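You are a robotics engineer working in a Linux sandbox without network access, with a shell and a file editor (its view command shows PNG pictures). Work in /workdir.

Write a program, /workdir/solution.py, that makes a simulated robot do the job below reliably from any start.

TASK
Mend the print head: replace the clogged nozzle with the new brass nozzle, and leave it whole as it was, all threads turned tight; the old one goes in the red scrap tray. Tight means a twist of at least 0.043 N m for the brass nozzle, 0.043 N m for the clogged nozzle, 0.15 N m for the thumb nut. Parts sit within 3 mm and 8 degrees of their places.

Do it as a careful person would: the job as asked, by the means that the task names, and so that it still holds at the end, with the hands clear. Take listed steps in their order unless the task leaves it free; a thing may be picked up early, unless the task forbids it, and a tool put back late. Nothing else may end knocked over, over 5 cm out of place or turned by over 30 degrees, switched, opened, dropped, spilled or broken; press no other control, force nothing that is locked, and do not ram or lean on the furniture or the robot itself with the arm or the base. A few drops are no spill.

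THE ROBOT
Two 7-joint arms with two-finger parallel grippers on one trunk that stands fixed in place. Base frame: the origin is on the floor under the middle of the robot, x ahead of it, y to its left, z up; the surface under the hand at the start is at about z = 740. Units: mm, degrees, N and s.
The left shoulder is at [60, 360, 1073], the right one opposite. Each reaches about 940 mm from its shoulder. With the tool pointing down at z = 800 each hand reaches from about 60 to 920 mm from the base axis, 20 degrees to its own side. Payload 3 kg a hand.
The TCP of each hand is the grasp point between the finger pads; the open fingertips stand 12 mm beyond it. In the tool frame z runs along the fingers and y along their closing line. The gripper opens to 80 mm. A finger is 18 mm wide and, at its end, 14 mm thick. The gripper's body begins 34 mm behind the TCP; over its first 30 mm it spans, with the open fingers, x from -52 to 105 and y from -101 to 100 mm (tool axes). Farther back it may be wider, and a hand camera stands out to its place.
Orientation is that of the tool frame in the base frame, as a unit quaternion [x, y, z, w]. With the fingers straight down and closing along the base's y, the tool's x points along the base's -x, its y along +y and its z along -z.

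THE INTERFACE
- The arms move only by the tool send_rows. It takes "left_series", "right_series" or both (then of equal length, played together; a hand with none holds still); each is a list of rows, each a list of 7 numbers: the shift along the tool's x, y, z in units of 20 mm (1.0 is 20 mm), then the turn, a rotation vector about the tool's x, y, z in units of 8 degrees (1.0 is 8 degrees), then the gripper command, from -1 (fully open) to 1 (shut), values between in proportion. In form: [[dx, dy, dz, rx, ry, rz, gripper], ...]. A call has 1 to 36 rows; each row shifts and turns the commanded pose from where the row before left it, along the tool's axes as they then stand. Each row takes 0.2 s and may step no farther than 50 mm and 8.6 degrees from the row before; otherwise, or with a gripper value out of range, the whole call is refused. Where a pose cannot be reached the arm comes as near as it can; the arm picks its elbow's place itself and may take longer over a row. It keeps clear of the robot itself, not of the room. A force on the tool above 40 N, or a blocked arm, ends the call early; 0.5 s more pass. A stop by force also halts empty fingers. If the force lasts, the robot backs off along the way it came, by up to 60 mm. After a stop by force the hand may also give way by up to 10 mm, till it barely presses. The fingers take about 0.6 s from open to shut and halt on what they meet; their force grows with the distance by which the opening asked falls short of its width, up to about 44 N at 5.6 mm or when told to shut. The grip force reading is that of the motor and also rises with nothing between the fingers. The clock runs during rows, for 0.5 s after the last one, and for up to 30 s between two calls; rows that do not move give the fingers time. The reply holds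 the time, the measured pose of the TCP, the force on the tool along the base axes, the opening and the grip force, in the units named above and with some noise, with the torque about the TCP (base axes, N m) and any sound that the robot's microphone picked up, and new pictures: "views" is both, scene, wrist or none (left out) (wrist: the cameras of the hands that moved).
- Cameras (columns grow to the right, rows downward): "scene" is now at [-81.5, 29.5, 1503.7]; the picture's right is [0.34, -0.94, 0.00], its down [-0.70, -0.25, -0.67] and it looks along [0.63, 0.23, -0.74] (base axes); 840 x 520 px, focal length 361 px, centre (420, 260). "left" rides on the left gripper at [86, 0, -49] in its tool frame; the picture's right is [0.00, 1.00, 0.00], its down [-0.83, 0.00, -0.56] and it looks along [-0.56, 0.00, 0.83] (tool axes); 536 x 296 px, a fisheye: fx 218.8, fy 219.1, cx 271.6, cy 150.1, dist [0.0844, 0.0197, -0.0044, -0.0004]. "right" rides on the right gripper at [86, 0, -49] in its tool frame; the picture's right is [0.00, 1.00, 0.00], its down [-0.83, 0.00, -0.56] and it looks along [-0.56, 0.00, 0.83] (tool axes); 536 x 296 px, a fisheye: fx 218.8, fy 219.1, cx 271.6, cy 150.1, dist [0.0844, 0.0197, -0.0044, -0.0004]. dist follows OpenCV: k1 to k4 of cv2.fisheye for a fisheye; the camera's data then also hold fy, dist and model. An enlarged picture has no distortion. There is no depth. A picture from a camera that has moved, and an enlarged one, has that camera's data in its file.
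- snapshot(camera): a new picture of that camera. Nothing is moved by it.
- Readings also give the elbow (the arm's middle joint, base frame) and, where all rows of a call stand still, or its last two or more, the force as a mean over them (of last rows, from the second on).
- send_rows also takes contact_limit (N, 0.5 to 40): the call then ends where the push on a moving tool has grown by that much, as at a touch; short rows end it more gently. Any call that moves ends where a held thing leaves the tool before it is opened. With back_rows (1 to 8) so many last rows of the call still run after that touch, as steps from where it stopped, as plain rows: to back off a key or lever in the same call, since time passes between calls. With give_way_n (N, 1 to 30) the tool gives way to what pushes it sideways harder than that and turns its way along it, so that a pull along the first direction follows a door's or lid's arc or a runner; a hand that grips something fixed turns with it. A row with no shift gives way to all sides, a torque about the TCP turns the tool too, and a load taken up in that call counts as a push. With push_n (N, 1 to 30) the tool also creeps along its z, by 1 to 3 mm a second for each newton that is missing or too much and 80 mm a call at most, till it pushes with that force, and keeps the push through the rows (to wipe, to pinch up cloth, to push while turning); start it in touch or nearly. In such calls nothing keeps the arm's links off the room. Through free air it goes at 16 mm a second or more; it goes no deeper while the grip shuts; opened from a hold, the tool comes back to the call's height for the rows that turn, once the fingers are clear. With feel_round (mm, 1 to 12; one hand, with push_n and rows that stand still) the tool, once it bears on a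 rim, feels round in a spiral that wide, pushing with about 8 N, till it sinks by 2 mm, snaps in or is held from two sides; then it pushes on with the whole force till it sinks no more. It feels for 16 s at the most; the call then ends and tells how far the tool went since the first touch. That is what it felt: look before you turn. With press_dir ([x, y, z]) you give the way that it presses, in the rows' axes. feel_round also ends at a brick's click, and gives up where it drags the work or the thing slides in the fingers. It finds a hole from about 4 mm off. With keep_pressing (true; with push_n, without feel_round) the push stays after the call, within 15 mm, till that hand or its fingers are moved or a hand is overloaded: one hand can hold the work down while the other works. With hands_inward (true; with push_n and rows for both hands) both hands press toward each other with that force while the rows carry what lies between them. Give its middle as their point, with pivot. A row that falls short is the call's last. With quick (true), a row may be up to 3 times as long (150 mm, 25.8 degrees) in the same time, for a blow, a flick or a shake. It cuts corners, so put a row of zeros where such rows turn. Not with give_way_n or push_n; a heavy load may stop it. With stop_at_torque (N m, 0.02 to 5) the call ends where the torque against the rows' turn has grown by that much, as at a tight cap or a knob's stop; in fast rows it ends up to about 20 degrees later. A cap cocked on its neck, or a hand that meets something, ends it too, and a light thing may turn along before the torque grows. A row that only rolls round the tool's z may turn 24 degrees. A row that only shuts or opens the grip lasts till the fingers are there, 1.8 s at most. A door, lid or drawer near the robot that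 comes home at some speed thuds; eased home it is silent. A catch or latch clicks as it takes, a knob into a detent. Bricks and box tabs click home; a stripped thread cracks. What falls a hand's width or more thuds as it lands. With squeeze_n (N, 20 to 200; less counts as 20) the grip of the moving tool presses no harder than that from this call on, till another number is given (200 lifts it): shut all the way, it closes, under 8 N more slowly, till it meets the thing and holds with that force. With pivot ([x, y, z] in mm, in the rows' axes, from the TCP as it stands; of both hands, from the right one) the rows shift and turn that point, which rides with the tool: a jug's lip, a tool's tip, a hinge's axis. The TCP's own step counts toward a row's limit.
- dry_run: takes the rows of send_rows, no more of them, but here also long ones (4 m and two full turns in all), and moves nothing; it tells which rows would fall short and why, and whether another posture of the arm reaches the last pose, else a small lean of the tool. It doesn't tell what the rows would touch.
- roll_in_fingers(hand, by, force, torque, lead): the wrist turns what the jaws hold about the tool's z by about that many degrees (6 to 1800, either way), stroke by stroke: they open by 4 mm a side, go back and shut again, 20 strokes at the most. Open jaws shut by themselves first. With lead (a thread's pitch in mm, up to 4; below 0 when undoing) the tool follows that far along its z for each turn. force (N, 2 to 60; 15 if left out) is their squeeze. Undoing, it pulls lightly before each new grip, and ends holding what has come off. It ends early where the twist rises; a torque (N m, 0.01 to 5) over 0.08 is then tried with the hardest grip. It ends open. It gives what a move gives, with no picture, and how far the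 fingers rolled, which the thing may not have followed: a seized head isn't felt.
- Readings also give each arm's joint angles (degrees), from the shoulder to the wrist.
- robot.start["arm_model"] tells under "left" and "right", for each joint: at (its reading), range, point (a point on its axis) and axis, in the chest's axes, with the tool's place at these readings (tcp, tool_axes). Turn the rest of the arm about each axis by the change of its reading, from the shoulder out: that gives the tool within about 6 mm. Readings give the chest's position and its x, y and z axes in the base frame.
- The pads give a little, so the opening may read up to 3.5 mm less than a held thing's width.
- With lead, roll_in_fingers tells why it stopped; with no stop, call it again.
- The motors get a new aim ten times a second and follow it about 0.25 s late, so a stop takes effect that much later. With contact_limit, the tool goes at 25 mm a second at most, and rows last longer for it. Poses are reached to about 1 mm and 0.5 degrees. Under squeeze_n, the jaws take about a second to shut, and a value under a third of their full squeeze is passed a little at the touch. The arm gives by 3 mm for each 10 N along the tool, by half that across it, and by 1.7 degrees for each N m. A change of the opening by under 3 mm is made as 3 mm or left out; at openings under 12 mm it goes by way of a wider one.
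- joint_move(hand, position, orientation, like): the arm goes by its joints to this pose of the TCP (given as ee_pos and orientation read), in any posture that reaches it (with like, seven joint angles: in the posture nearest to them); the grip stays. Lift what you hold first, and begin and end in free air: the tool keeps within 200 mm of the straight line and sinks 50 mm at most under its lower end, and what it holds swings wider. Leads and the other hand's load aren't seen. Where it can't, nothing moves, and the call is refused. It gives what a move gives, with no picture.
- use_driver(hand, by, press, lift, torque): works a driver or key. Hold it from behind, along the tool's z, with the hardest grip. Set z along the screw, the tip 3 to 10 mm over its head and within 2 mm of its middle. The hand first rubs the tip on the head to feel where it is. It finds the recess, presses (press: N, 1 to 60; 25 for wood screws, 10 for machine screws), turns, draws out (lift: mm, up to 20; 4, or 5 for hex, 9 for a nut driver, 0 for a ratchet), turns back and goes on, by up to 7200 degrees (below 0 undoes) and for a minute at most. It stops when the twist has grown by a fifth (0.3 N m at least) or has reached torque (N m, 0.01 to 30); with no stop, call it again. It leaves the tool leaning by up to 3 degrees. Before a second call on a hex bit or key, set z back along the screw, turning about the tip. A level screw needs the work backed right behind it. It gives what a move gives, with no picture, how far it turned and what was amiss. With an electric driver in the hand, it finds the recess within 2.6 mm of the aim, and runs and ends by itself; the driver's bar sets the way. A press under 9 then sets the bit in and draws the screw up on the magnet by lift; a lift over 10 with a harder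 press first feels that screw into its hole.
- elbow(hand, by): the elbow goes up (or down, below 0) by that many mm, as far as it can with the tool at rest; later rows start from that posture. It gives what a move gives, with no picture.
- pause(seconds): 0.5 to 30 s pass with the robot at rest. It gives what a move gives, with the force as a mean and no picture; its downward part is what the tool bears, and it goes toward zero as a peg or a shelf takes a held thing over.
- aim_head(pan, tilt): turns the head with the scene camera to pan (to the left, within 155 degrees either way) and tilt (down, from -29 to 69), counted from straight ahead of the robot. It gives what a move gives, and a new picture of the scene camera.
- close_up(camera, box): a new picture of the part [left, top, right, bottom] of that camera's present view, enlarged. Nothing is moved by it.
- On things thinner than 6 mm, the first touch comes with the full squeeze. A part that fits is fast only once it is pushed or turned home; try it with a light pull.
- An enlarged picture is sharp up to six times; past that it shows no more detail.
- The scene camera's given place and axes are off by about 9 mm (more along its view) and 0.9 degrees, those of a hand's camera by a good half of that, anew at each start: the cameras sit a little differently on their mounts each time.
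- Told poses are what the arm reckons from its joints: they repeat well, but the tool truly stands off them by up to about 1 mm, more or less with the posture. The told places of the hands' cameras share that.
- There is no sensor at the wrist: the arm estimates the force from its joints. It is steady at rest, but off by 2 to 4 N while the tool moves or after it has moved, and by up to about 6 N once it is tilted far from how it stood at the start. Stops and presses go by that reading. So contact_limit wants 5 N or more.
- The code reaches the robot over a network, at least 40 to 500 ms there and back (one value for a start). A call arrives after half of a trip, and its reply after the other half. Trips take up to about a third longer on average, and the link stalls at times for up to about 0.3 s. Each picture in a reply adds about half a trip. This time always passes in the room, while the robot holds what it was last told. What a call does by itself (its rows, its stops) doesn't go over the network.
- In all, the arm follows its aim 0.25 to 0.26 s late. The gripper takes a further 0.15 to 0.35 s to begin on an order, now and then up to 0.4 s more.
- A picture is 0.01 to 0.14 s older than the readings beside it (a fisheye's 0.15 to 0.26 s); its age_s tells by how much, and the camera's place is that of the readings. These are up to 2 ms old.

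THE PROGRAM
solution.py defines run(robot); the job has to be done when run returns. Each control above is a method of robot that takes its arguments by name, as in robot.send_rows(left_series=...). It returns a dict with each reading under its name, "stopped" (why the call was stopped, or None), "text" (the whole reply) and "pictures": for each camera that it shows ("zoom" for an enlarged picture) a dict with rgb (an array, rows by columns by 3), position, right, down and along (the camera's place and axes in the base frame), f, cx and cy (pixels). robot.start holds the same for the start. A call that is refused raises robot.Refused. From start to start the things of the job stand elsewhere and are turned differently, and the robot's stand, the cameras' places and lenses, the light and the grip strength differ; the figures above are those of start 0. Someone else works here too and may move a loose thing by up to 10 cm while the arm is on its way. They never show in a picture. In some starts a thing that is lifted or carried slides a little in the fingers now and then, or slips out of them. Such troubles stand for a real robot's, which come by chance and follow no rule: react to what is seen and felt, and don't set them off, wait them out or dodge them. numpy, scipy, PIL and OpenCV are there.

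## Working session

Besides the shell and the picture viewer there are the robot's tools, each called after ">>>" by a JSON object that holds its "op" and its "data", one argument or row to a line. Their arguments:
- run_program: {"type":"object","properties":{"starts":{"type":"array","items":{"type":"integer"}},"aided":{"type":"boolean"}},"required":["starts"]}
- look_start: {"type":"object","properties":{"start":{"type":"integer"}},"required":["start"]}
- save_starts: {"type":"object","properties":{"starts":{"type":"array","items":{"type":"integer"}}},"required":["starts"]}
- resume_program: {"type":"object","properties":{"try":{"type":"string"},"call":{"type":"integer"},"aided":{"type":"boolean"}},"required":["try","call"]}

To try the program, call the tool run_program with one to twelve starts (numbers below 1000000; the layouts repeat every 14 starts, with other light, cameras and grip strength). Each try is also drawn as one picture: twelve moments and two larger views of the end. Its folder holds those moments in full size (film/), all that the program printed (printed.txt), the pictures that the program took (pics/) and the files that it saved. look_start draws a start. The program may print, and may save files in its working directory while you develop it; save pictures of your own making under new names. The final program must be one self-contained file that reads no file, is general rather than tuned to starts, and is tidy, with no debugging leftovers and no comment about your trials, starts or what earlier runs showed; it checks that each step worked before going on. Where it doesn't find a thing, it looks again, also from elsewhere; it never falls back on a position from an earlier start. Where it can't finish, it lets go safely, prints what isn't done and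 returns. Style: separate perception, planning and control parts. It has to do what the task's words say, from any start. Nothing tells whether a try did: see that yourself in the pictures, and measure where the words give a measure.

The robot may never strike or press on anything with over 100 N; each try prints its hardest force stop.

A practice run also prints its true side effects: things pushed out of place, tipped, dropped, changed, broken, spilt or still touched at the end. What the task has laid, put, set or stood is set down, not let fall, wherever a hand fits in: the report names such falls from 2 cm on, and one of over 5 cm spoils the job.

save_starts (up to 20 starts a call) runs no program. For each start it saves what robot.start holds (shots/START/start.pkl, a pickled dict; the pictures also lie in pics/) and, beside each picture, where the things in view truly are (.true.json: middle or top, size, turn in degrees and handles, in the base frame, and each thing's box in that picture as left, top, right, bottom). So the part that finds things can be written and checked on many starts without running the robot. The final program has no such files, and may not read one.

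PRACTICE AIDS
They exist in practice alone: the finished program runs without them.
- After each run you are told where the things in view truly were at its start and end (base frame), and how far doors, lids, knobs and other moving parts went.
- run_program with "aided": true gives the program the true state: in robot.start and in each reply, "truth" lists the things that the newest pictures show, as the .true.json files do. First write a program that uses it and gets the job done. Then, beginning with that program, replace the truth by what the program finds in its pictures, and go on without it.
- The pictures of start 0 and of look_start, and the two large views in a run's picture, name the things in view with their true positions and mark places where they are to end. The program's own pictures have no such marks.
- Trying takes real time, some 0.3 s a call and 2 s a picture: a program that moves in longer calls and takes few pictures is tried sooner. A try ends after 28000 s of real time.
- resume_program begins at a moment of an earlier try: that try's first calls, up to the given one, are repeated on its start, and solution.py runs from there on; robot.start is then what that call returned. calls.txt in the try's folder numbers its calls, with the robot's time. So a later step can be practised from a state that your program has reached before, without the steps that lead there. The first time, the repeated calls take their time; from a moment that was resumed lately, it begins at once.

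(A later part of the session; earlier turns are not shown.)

```bash
cd /workdir && ls && wc -l src/* dev/*.py && cat src/a_head.py
```

```text
dev
pics
runs
shots
solution.py
src
start0
  223 src/a_head.py
  277 src/b_percep.py
  302 src/c_plan.py
   93 dev/base.py
   27 dev/cal1.py
   28 dev/cal2.py
   20 dev/cal3.py
   25 dev/cal4.py
   24 dev/cal5.py
   28 dev/e1.py
   40 dev/e10.py
   31 dev/e2.py
   20 dev/e3.py
   33 dev/e4.py
    9 dev/e5.py
   26 dev/e6.py
   27 dev/e7.py
   30 dev/e8.py
   22 dev/e9.py
   56 dev/kin0.py
   71 dev/lib.py
   13 dev/mont.py
   26 dev/plan_test.py
    1 dev/st6.py
   17 dev/t.py
   16 dev/t1.py
    7 dev/t2.py
    7 dev/t3.py
 1499 total
"""Replace the clogged nozzle of the print head and put the head together again.

Lengths are in mm and angles in degrees. A pose is a 4 x 4 matrix, in the base frame unless said otherwise.
The file has five parts: geometry, perception, planning, control, and the job itself.
"""
import itertools
from dataclasses import dataclass, field, replace

import cv2
import numpy as np
from scipy.spatial.transform import Rotation

# ======================================================================================================================
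# GEOMETRY: poses, and the shapes of the things
# ======================================================================================================================

UP = np.array([0.0, 0.0, 1.0])
inv = np.linalg.inv


def shift(x=0.0, y=0.0, z=0.0):
    pose = np.eye(4)
    pose[:3, 3] = x, y, z
    return pose


def turn(x=0.0, y=0.0, z=0.0):
    """The pose of a rotation vector."""
    pose = np.eye(4)
    pose[:3, :3] = cv2.Rodrigues(np.radians([float(x), float(y), float(z)]))[0]
    return pose


def turn_of(pose):
    return Rotation.from_matrix(pose[:3, :3]).as_rotvec(degrees=True)


def nudge(step):
    """The pose of three shifts and three turns."""
    return shift(*step[:3]) @ turn(*step[3:6])


def moved(pose, points):
    return np.asarray(points, float) @ pose[:3, :3].T + pose[:3, 3]


def at(pose):
    return pose[:3, 3].copy()


def put_at(pose, position):
    return shift(*(position - at(pose))) @ pose


def length(vector):
    return float(np.linalg.norm(vector))


def azimuth(vector):
    return float(np.degrees(np.arctan2(vector[1], vector[0])))


def heading(angle):
    return np.array([np.cos(np.radians(angle)), np.sin(np.radians(angle)), 0.0])


def angle_between(a, b):
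    return float(np.degrees(np.arccos(np.clip(a @ b / length(a) / length(b), -1, 1))))


def disc(radius, z, x=0.0, y=0.0, corners=40):
    angles = np.linspace(0, 2 * np.pi, corners, endpoint=False)
    return np.c_[x + radius * np.cos(angles), y + radius * np.sin(angles), np.full(corners, float(z))]


def drum(radius, bottom, top, x=0.0, y=0.0):
    return np.vstack([disc(radius, bottom, x, y), disc(radius, top, x, y)])


def box(xs, ys, zs):
    return np.array(list(itertools.product(xs, ys, zs)), float)


@dataclass
class Colour:
    """A colour, in terms of the logarithms of red, green and blue."""
    cue: tuple                  # weights whose sum is higher on this colour than beside it
    redness: tuple = (-9, 9)    # the range of red less green
    yellowness: tuple = (-9, 9)     # of green less blue
    brightness: tuple = (0, 9)      # of green

    def covers(self, tones):
        red, green, blue = np.moveaxis(tones, -1, 0)
        tests = ((red - green, self.redness), (green - blue, self.yellowness), (green, self.brightness))
        return np.all([(value > low) & (value < high) for value, (low, high) in tests], axis=0)


TEAL = Colour((-0.7, 0.7, 0), redness=(-9, -0.1), yellowness=(-0.15, 0.4))
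RED = Colour((0.45, -0.9, 0.45), redness=(0.6, 9))
BLUE = Colour((-0.7, 0, 0.7), redness=(-9, 0.05), yellowness=(-9, -0.15))
ORANGE = Colour((0.8, -0.2, -0.6), redness=(0.33, 0.9), yellowness=(0.4, 9))
BRASS = Colour((0, 1, -1), redness=(0.1, 0.7), yellowness=(0.6, 9))
GREY = Colour((-0.7, -0.3, 1), redness=(-0.15, 0.3), yellowness=(-0.15, 0.3))
WHITE = Colour((-0.4, 0, 0.8), redness=(-0.15, 0.2), yellowness=(-0.15, 0.24), brightness=(4.7, 9))
DARK = Colour((-0.33, -0.34, -0.33), redness=(-0.2, 0.6), brightness=(0, 4.15))
WOOD = Colour((0, 0, 0), redness=(0.02, 0.42), yellowness=(0.2, 0.7), brightness=(4.1, 9))


@dataclass
class Patch:
    """A region of one colour: a union of convex pieces, each given by its corners."""
    colour: Colour
    pieces: list
    facing: int = 0     # +1 or -1 for a flat mark that shows only from above or from below


@dataclass(eq=False)
class Kind:
    """A thing's look, and how it rests on the table. Its z axis points up when it is in use."""
    name: str
    shape: list                 # patches, those in front first; the first one's colour is what catches the eye
    middle: tuple               # the middle of that colour, and where the jaws take the thing
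    radius: float               # about the radius of that colour, and half of what the jaws take
    rests: list                 # (pose at the table's origin, the yaws that look different)
    solids: list = None         # boxes (pose, xs, ys, zs) to keep clear of; the bounding box if left out
    seat: np.ndarray = None     # its pose on the print head
    grip: float = 0.0           # the TCP's height in its frame, for a grip from above
    squeeze: float = 200.0      # N
    entry: float = 0.0          # how far above its seat it is clear of what it sits on
    thread: float = 0.0         # how far above its seat the thread starts
    torque: float = 0.0         # N m, to tighten it with
    corners: np.ndarray = field(init=False)

    def __post_init__(self):
        self.corners = np.vstack([piece for patch in self.shape for piece in patch.pieces])
        if self.solids is None:
            self.solids = [(np.eye(4), *np.c_[self.corners.min(axis=0), self.corners.max(axis=0)])]


ANY_YAW, ONE_YAW = range(0, 360, 15), (0,)
PITCH = 0.8


def lying(radius, middle):
    """A round part on its side, its top toward x."""
    return shift(z=radius) @ turn(y=90) @ shift(z=-middle)


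def overturned(height):
    return shift(z=height) @ turn(x=180)


def upright_boxes(*spans):
    return [(np.eye(4), *span) for span in spans]


def nozzle_kind(name, colour):
    head = [drum(6.4, 20.1, 28.9), np.vstack([drum(3.05, 28.9, 32.7), disc(0.7, 37)])]
    return Kind(name, [Patch(colour, head), Patch(GREY, [drum(2.0, 0, 20.1)])], (0, 0, 24.5), 6.5,
                [(lying(6.5, 24.5), ANY_YAW)], seat=shift(z=80), grip=35, entry=20, thread=4, torque=0.07)


NEW_NOZZLE, OLD_NOZZLE = nozzle_kind("brass nozzle", BRASS), nozzle_kind("clogged nozzle", DARK)
NUT = Kind("thumb nut",
           [Patch(RED, [drum(11.5, 6.4, 17.1), drum(8, 0, 6.4),
                        *(drum(4.27, 6.4, 17.1, *8.36 * heading(a)[:2])[::2] for a in range(0, 360, 45))]),
            Patch(Colour((-0.5, 1, -0.5)), [disc(4.7, 17.1)], 1), Patch(DARK, [disc(2.75, 17.1)], 1),
            Patch(DARK, [disc(2.75, 0)], -1)],
           (0, 0, 11.7), 12.7, [(np.eye(4), (0, 15, 30)), (overturned(17.1), (0, 15, 30)), (lying(12, 11.7), ANY_YAW)],
           seat=shift(48, 0, 103.9), grip=20.5, entry=10.5, thread=5, torque=0.22)
SOCK = Kind("silicone sock",
            [Patch(BLUE, [drum(10.9, 0, 24)]), Patch(DARK, [disc(4.2, 24)], 1), Patch(DARK, [disc(7.5, 0)], -1)],
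            (0, 0, 12), 11, [(np.eye(4), ONE_YAW), (overturned(24), ONE_YAW), (lying(11, 12), ANY_YAW)],
            seat=shift(z=88), grip=22, squeeze=20, entry=29)
DUCT = Kind("fan duct",
            [Patch(TEAL, [np.vstack([drum(24.75, 0, 15.9), disc(24.25, 16.5)]),
                          drum(9.5, 0, 14.25, x=-42), box((-42, 0), (-8.2, 8.2), (0, 13.4)),
                          drum(9.9, 0, 5.7, x=48), box((0, 48), (-7.5, 7.5), (0, 5.7))]),
             Patch(Colour((0, -0.8, 0.4)), [disc(7.8, 16.5)], 1), Patch(DARK, [disc(3.2, 14.25, x=-42)], 1)],
            (0, 0, 8), 25, [(np.eye(4), ANY_YAW), (overturned(16.5), ANY_YAW)],
            upright_boxes(((-24, 24), (-24, 24), (0, 16.5)), ((-52, 0), (-10, 10), (0, 14.3)), ((0, 58), (-10, 10), (0, 6))),
            seat=shift(z=98), grip=15.5, entry=19)
TRAY_FLOOR = 4.0
TRAY = Kind("red scrap tray",
            [Patch(RED, [np.vstack([disc(5, z, a * x, b * y, 16) for a in (-1, 1) for b in (-1, 1)
                                    for x, y, z in ((50.4, 35.5, 0), (54.6, 39.6, 23))])])],
            (0, 0, 12), 48, [(np.eye(4), range(0, 180, 10))],
            upright_boxes(*(((-60, 60), ys, (0, 23)) for ys in ((-45, -39), (39, 45))),
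                          *((xs, (-45, 45), (0, 23)) for xs in ((-60, -54), (54, 60)))))
HOLDER = Kind("holder", [Patch(GREY, [drum(14, 0, 24), box((-29, 29), (-7.5, 7.5), (0, 4))])],
              (0, 0, 12), 15, [(np.eye(4), range(0, 180, 15))],
              upright_boxes(((-14, 14), (-14, 14), (0, 25)), ((-29, 29), (-8, 8), (0, 8))))
LEAFLET = Kind("leaflet", [Patch(WHITE, [np.array([(x, y, z) for x, z in ((0, 0), (96, 265)) for y in (-210, 210)], float)])],
               (40, 0, 110), 140, [(np.eye(4), range(-88, 89, 8))], [(turn(y=20), (-4, 150), (-215, 215), (0, 286))])

# The print head's frame lies on the table under the nozzle; x runs toward the stud and y toward the fan.
HEAD = Kind("print head",
            [Patch(TEAL, [moved(DUCT.seat, piece) for piece in DUCT.shape[0].pieces]),
             Patch(RED, [drum(12, 110, 121, x=48)]),
             Patch(ORANGE, [box((-65.5, 65.5), (-33, 33), (0, 4)), box((-80, 80), (-7, 7), (0, 4))])],
            (0, 0, 108), 24, [(np.eye(4), ANY_YAW)],
            upright_boxes(((-66, 66), (-33, 33), (0, 4)), ((-80, 80), (-7, 7), (0, 8)), ((-52, 52), (-29, 29), (0, 17)),
                          ((-57, 57), (-21, 21), (0, 48)), ((-16, 16), (-24, 26), (46, 78)),
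                          ((-12, 12), (-12, 12), (48, 89)), ((-7, 7), (-7, 7), (88, 100)),
                          ((-61, -21), (-8, 8), (48, 98)), ((-45, -39), (-3, 3), (98, 106)),
                          ((40, 56), (-8, 8), (48, 98)), ((45, 51), (-3, 3), (98, 114))))

CAMERA_ON_TOOL = np.array([85.9, 0.0, -48.2])
FINGERTIP = 12.0


def pad_pieces(opening):
    """The two black finger pads, in the tool's frame."""
    profile = ((9.4, -5.7, 8.9), (9.4, 8.6, 8.9), (5.5, 11.5, 8.9), (-5.5, 11.5, 8.9), (-9, 8.6, 8.9), (-9, -5.7, 8))
    return [np.array([(x, side * (opening / 2 + y), z) for x, z, back in profile for y in (0.2, back)])
            for side in (-1, 1)]


def hand_pieces(opening):
    """All that the hand's camera sees of its own hand, in the tool's frame."""
    fingers = [np.vstack([box((-11, 11), side * (opening / 2 + np.array(ys)), (z,)) for ys, z in levels])
               for side in (-1, 1) for levels in ((((8, 15), 9), ((8, 15), -6)), (((8, 18), -6), ((8, 28), -34)))]
    return [*pad_pieces(opening), *fingers, box((-22, 22), (-101, 101), (-50, -34))]
```

```bash
cd /workdir && cat src/b_percep.py
```

```text
# ======================================================================================================================
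# PERCEPTION: shapes are fitted to the colour edges of pictures
# ======================================================================================================================

class View:
    """An undistorted picture and where it was taken from. A hand's view also knows its tool and jaws."""

    def __init__(self, picture, tool=None, opening=None, mount=np.zeros(6)):
        self.rgb = picture["rgb"]
        self.tones = cv2.GaussianBlur(np.log(self.rgb.astype(np.float32) + 14), (0, 0), 0.8)
        self.size = np.array(self.rgb.shape[1::-1])
        self.focal, self.centre = picture["f"], np.array([picture["cx"], picture["cy"]])
        self.told = np.eye(4)
        self.told[:3] = np.array([picture[key] for key in ("right", "down", "along", "position")]).T
        if tool is not None:
            self.told[:3, 3] = moved(tool, CAMERA_ON_TOOL)
        self.tool, self.opening = tool, opening
        self.eye = self.eye_for(mount)

    def eye_for(self, mount):
        """The camera's pose, given its error of shift and turn along the tool's axes."""
        pivot = put_at(np.eye(4) if self.tool is None else self.tool, at(self.told))
        return pivot @ nudge(mount) @ inv(pivot) @ self.told

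    def pixels(self, points):
        """The pixels of points given in the camera's frame."""
        return self.centre + self.focal * points[..., :2] / np.maximum(points[..., 2:], 1)

    def project(self, points):
        return self.pixels(moved(inv(self.eye), points))

    def on_level(self, pixel, z):
        ray = self.eye[:3, :3] @ np.r_[(pixel - self.centre) / self.focal, 1]
        return at(self.eye) + ray * (z - self.eye[2, 3]) / min(ray[2], -1e-3)

    def shows(self, pixels, margin=0):
        return np.all((pixels >= margin) & (pixels <= self.size - 1 - margin), axis=-1)

    def mask(self, pieces):
        """The pixels covered by convex pieces given in the camera's frame."""
        mask = np.zeros(self.rgb.shape[:2], np.uint8)
        for piece in pieces:
            hull = cv2.convexHull(np.clip(self.pixels(piece), -2e4, 2e4).astype(np.float32))
            cv2.fillConvexPoly(mask, np.round(hull * 8).astype(np.int32), 1, shift=3)
        return mask

    def hidden(self, others=()):
        """The pixels covered by the camera's own hand and by other pieces, given in the base frame."""
        own = [] if self.tool is None else [moved(self.tool, piece) for piece in hand_pieces(self.opening)]
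        return self.mask([moved(inv(self.eye), piece) for piece in [*own, *others]])


def sample(image, pixels):
    pixels = np.asarray(pixels, np.float32)
    grid = pixels.reshape(len(pixels), -1, 2)
    values = cv2.remap(image, grid[..., 0], grid[..., 1], cv2.INTER_LINEAR, borderMode=cv2.BORDER_REPLICATE)
    return values.reshape(pixels.shape[:-1] + image.shape[2:])


def outline(view, shape, seen, hidden, spacing=4):
    """Points on the visible outline of a shape whose pose in the camera's frame is seen; their normals and cues."""
    found, in_front = [np.zeros((0, 8))], np.zeros_like(hidden)
    for patch in shape:
        if patch.facing * (inv(seen)[2, 3] - patch.pieces[0][0, 2]) < 0.3 * abs(patch.facing) * length(at(seen)):
            continue
        pieces = [moved(seen, piece) for piece in patch.pieces]
        inside = view.mask(pieces)
        if not patch.facing:
            inside = in_front = inside | in_front
        for local, piece in zip(patch.pieces, pieces):
            pixels = view.pixels(piece)
            hull = cv2.convexHull(pixels.astype(np.float32), returnPoints=False)[:, 0]
            sides = pixels[np.roll(hull, -1)] - pixels[hull]
            spans = np.linalg.norm(sides, axis=1) + 1e-6
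            ends = np.cumsum(spans)
            along = np.arange(0, ends[-1], max(spacing, ends[-1] / 400))
            side = np.searchsorted(ends, along)
            share = 1 - (ends[side] - along) / spans[side]
            points = local[hull[side]] + share[:, None] * (local[np.roll(hull, -1)[side]] - local[hull[side]])
            normals = sides[side, ::-1] * (1, -1) / spans[side, None]
            here = view.pixels(moved(seen, points))
            keep = view.shows(here, 5) & (sample(inside, here + 2 * normals) == 0)
            keep &= (sample(hidden, here + 3 * normals) == 0) & (sample(hidden, here - 3 * normals) == 0)
            found.append(np.c_[points, normals, np.tile(patch.colour.cue, (len(points), 1))][keep])
    return np.split(np.vstack(found), [3, 5], axis=1)


def edge_offsets(view, pixels, normals, cues, reach):
    """How far along each normal the cue falls most steeply, and how steeply."""
    steps = np.arange(-reach - 2, reach + 2.1, 0.5)
    levels = np.einsum("nmc,nc->nm", sample(view.tones, pixels[:, None] + steps[:, None] * normals[:, None]), cues)
    fall, steps = levels[:, :-4] - levels[:, 4:], steps[2:-2]
    favoured = np.sqrt(np.maximum(fall, 0)) * np.exp(-0.5 * (steps / reach) ** 2)
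    favoured[:, 1:-1] *= (fall[:, 1:-1] >= fall[:, :-2]) & (fall[:, 1:-1] >= fall[:, 2:])
    best, rows = favoured[:, 1:-1].argmax(axis=1) + 1, np.arange(len(pixels))
    before, peak, after = (fall[rows, best + k] for k in (-1, 0, 1))
    fine = np.clip(0.25 * (after - before) / np.maximum(2 * peak - before - after, 1e-6), -0.25, 0.25)
    return steps[best] + fine, np.where(favoured[rows, best] > 0, peak, 0)


@dataclass
class Sight:
    """A shape in a view; seen(parameters) gives the shape's pose in the camera's frame."""
    view: View
    shape: list
    seen: object
    hidden: np.ndarray


def fit(sights, spreads, start=None, reaches=(14, 9, 5, 3, 3)):
    """The parameters, each near zero within its spread, that lay the outlines on edges; and each sight's share that do."""
    spreads = np.asarray(spreads, float)
    free = np.flatnonzero(spreads)
    values = np.zeros(len(spreads)) if start is None else np.array(start, float)
    for reach in reaches:
        matches = []
        for sight in sights:
            points, normals, cues = outline(sight.view, sight.shape, sight.seen(values), sight.hidden)
            if len(points) < 12:
                matches.append((sight, np.zeros((0, 3)), np.zeros((0, 2)), np.zeros(0), np.zeros(0)))
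                continue
            pixels = sight.view.pixels(moved(sight.seen(values), points))
            offsets, steepness = edge_offsets(sight.view, pixels, normals, cues, reach)
            trust = np.clip((steepness - 0.04) / 0.12, 0, 1)
            matches.append((sight, points, normals, np.sum(pixels * normals, axis=1) + offsets, trust))

        def misses(trial):
            return [np.sum(s.view.pixels(moved(s.seen(trial), p)) * n, axis=1) - goal for s, p, n, goal, _ in matches]

        base, trusts = np.concatenate(misses(values)), np.concatenate([match[4] for match in matches])
        slopes = np.array([np.concatenate(misses(values + 0.02 * np.eye(len(values))[k])) - base for k in free]).T / 0.02
        step = np.zeros(len(free))
        for scale in np.geomspace(reach, max(0.7, reach / 6), 6):
            weights = trusts / (1 + ((base + slopes @ step) / scale) ** 2) ** 2 / 4
            normal = slopes.T @ (weights[:, None] * slopes) + np.diag(spreads[free] ** -2)
            step = -np.linalg.solve(normal, slopes.T @ (weights * base) + values[free] / spreads[free] ** 2)
        values[free] += step
    shares = [np.sum((np.abs(miss) < 1.6) * (match[4] > 0.25)) / max(len(miss), 12)
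              for miss, match in zip(misses(values), matches)]
    return values, np.array(shares)


def slide(view, shape, seen, hidden, reach):
    """Slide the shape across the picture, by up to reach pixels, to where its outline meets the most edges."""
    points, normals, cues = outline(view, shape, seen, hidden)
    if len(points) < 12:
        return 0.0, seen
    points, normals, cues = (part[::1 + len(points) // 90] for part in (points, normals, cues))
    stride = max(1.5, reach / 12)
    steps = np.arange(-reach, reach + 0.1, stride)
    shifts = np.array(list(itertools.product(steps, steps)))
    pixels, across = view.pixels(moved(seen, points))[:, None] + shifts, 1.3 * stride * normals[:, None]
    fall = sample(view.tones, pixels - across) - sample(view.tones, pixels + across)
    scores = np.clip(np.einsum("nmc,nc->nm", fall, cues), -0.1, 0.35).mean(axis=0)
    depth = moved(seen, points)[:, 2].mean()
    return scores.max(), shift(*shifts[scores.argmax()] * depth / view.focal) @ seen


def colour_match(view, shape, seen, hidden):
    """From 0 to 1: whether the shape's solid patches have their colours, and the first one's ends at its outline."""
    masks = [view.mask([moved(seen, piece) for piece in patch.pieces]) for patch in shape if not patch.facing]
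    width = 2 * int(0.1 * np.sqrt(masks[0].sum())) + 5
    around = cv2.dilate(masks[0], np.ones((width, width))) > cv2.dilate(masks[0], np.ones((3, 3)))

    def share(colour, region):
        tones = view.tones[region & (hidden == 0)]
        return colour.covers(tones).mean() if len(tones) > 8 else 0.5

    corners = view.pixels(moved(seen, np.vstack(shape[0].pieces)))
    in_sight = view.shows(corners).mean() * np.sum(masks[0] > hidden) / max(masks[0].sum(), 1)
    match = min(1, in_sight / 0.3) * min(1, 1.3 - 1.3 * share(shape[0].colour, around))
    in_front = np.zeros_like(hidden)
    for patch, mask in zip(shape, masks):
        match *= min(1, share(patch.colour, mask > in_front) / 0.5)
        in_front |= mask
    return match


MOUNT_SPREAD = (5, 5, 5, 0.35, 0.35, 0.35)
ON_TABLE = (15, 15, 0.3, 0.2, 0.2, 20)


def refine(view, kind, pose, spreads=ON_TABLE, others=(), axes=np.eye(4), reach=3.0):
    """Fit a pose that is right to about reach mm. The spreads are along the given axes. Returns pose and quality."""
    pivot = put_at(axes, moved(pose, kind.middle))
    seen = inv(view.eye) @ pivot
    sight = Sight(view, kind.shape, lambda step: seen @ nudge(step) @ inv(pivot) @ pose, view.hidden(others))
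    first = int(np.clip(reach * view.focal / max(seen[2, 3], 1), 4, 40))
    step, shares = fit([sight], spreads, reaches=np.geomspace(first, 3, 5).round().tolist() + [3])
    quality = shares[0] * colour_match(view, kind.shape, sight.seen(step), sight.hidden)
    return view.eye @ sight.seen(step), quality


def blobs(view, kind, level, hidden):
    """Pixels that stand out in the kind's colour at the kind's size, the plainest first."""
    distance = length(view.on_level(view.size / 2, level) - at(view.eye))
    size = kind.radius * view.focal / min(distance, 1500)
    shrink = max(1.0, size / 6)
    coloured = (kind.shape[0].colour.covers(view.tones) & (hidden == 0)).astype(np.float32)
    coloured = cv2.resize(coloured, None, fx=1 / shrink, fy=1 / shrink, interpolation=cv2.INTER_AREA)
    near, wide = (cv2.GaussianBlur(coloured, (0, 0), share * size / shrink, borderType=cv2.BORDER_CONSTANT)
                  for share in (0.6, 1.6))
    contrast = near - wide
    peaks = np.argwhere((contrast >= cv2.dilate(contrast, np.ones((7, 7)))) & (contrast > 0.1))
    return (peaks[np.argsort(-contrast[tuple(peaks.T)]), ::-1] + 0.5) * shrink - 0.5


def search(view, kind, table, allowed=lambda point: True, others=(), tries=5):
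    """Where a thing rests in the view: a list of (quality, pose), the best first."""
    hidden, found = view.hidden(others), []
    level = table + moved(kind.rests[0][0], kind.middle)[2]
    pixels = [pixel for pixel in blobs(view, kind, level, hidden)[:60] if allowed(view.on_level(pixel, level))]
    for pixel in pixels[:tries]:
        for rest, yaws in kind.rests:
            height = table + moved(rest, kind.middle)[2]
            spot = view.on_level(pixel, height)
            reach = 0.5 * kind.radius * view.focal / length(spot - at(view.eye))
            guesses = []
            for yaw in yaws:
                pose = turn(z=azimuth(spot - at(view.eye)) + yaw) @ rest
                pose = shift(*(spot - moved(pose, kind.middle))) @ pose
                score, seen = slide(view, kind.shape, inv(view.eye) @ pose, hidden, reach)
                there = view.on_level(view.pixels(moved(seen, kind.middle)), height)
                guesses.append((score, shift(*(there - spot)) @ pose))
            for _, guess in sorted(guesses, key=lambda guess: -guess[0])[:2]:
                pose, quality = refine(view, kind, guess, others=others, reach=0.25 * kind.radius)
                found.append((quality, pose))
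    return sorted(found, key=lambda hit: -hit[0])


def calibrate_on_pads(view):
    """The error of a hand camera's mount, from where it sees the finger pads; and how well they fit."""
    sight = pad_sight(view)
    middle = moved(inv(view.told), at(view.tool))
    results = []
    for depth in (-10, -5, 0, 5, 10):
        seen = shift(*middle * depth / length(middle)) @ inv(view.told) @ view.tool
        seen = slide(view, sight.shape, seen, sight.hidden, 0.15 * view.focal)[1]
        start = np.r_[at(inv(seen)) - CAMERA_ON_TOOL, 0, 0, 0]
        mount, shares = fit([sight], MOUNT_SPREAD, start)
        results.append((shares[0], mount))
    return max(results, key=lambda result: result[0])[::-1]


def pad_sight(view):
    return Sight(view, [Patch(DARK, pad_pieces(view.opening))], lambda values: inv(view.eye_for(values[:6])) @ view.tool,
                 np.zeros(view.rgb.shape[:2], np.uint8))


def calibrate_on_head(pad_view, views, mount, head):
    """The mount's error, the print head's pose and the nut's yaw on it, from views all round; and the worst fit."""
    def sights(values):
        result = [pad_sight(pad_view)]
        nut = [moved(head @ nudge(values[6:12]) @ NUT.seat, drum(13.5, 0, 17.5))]
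        for view in views:
            def seen(values, view=view):
                return inv(view.eye_for(values[:6])) @ head @ nudge(values[6:12])

            view.eye = view.eye_for(values[:6])
            result += [Sight(view, DUCT.shape, lambda v, seen=seen: seen(v) @ DUCT.seat, view.hidden(nut)),
                       Sight(view, NUT.shape, lambda v, seen=seen: seen(v) @ NUT.seat @ turn(z=v[12]), view.hidden())]
        return result

    spreads = (*MOUNT_SPREAD, 10, 10, 10, 0, 0, 5, 30)
    values = np.r_[mount, np.zeros(7)]
    values = fit(sights(values), spreads, values, reaches=(30, 20, 12, 8))[0]
    values, shares = max((fit(sights(values), spreads, np.r_[values[:12], yaw], reaches=(6, 4, 3, 3)) for yaw in (-15, 0, 15)),
                         key=lambda result: result[1].sum())
    return values[:6], head @ nudge(values[6:12]), values[12], np.median(shares[1::2])


def wood_mask(view):
    """Where the view shows bare table."""
    wood = (WOOD.covers(view.tones) & (view.hidden() == 0)).astype(np.uint8)
    return cv2.morphologyEx(wood, cv2.MORPH_CLOSE, np.ones((5, 5)))
```

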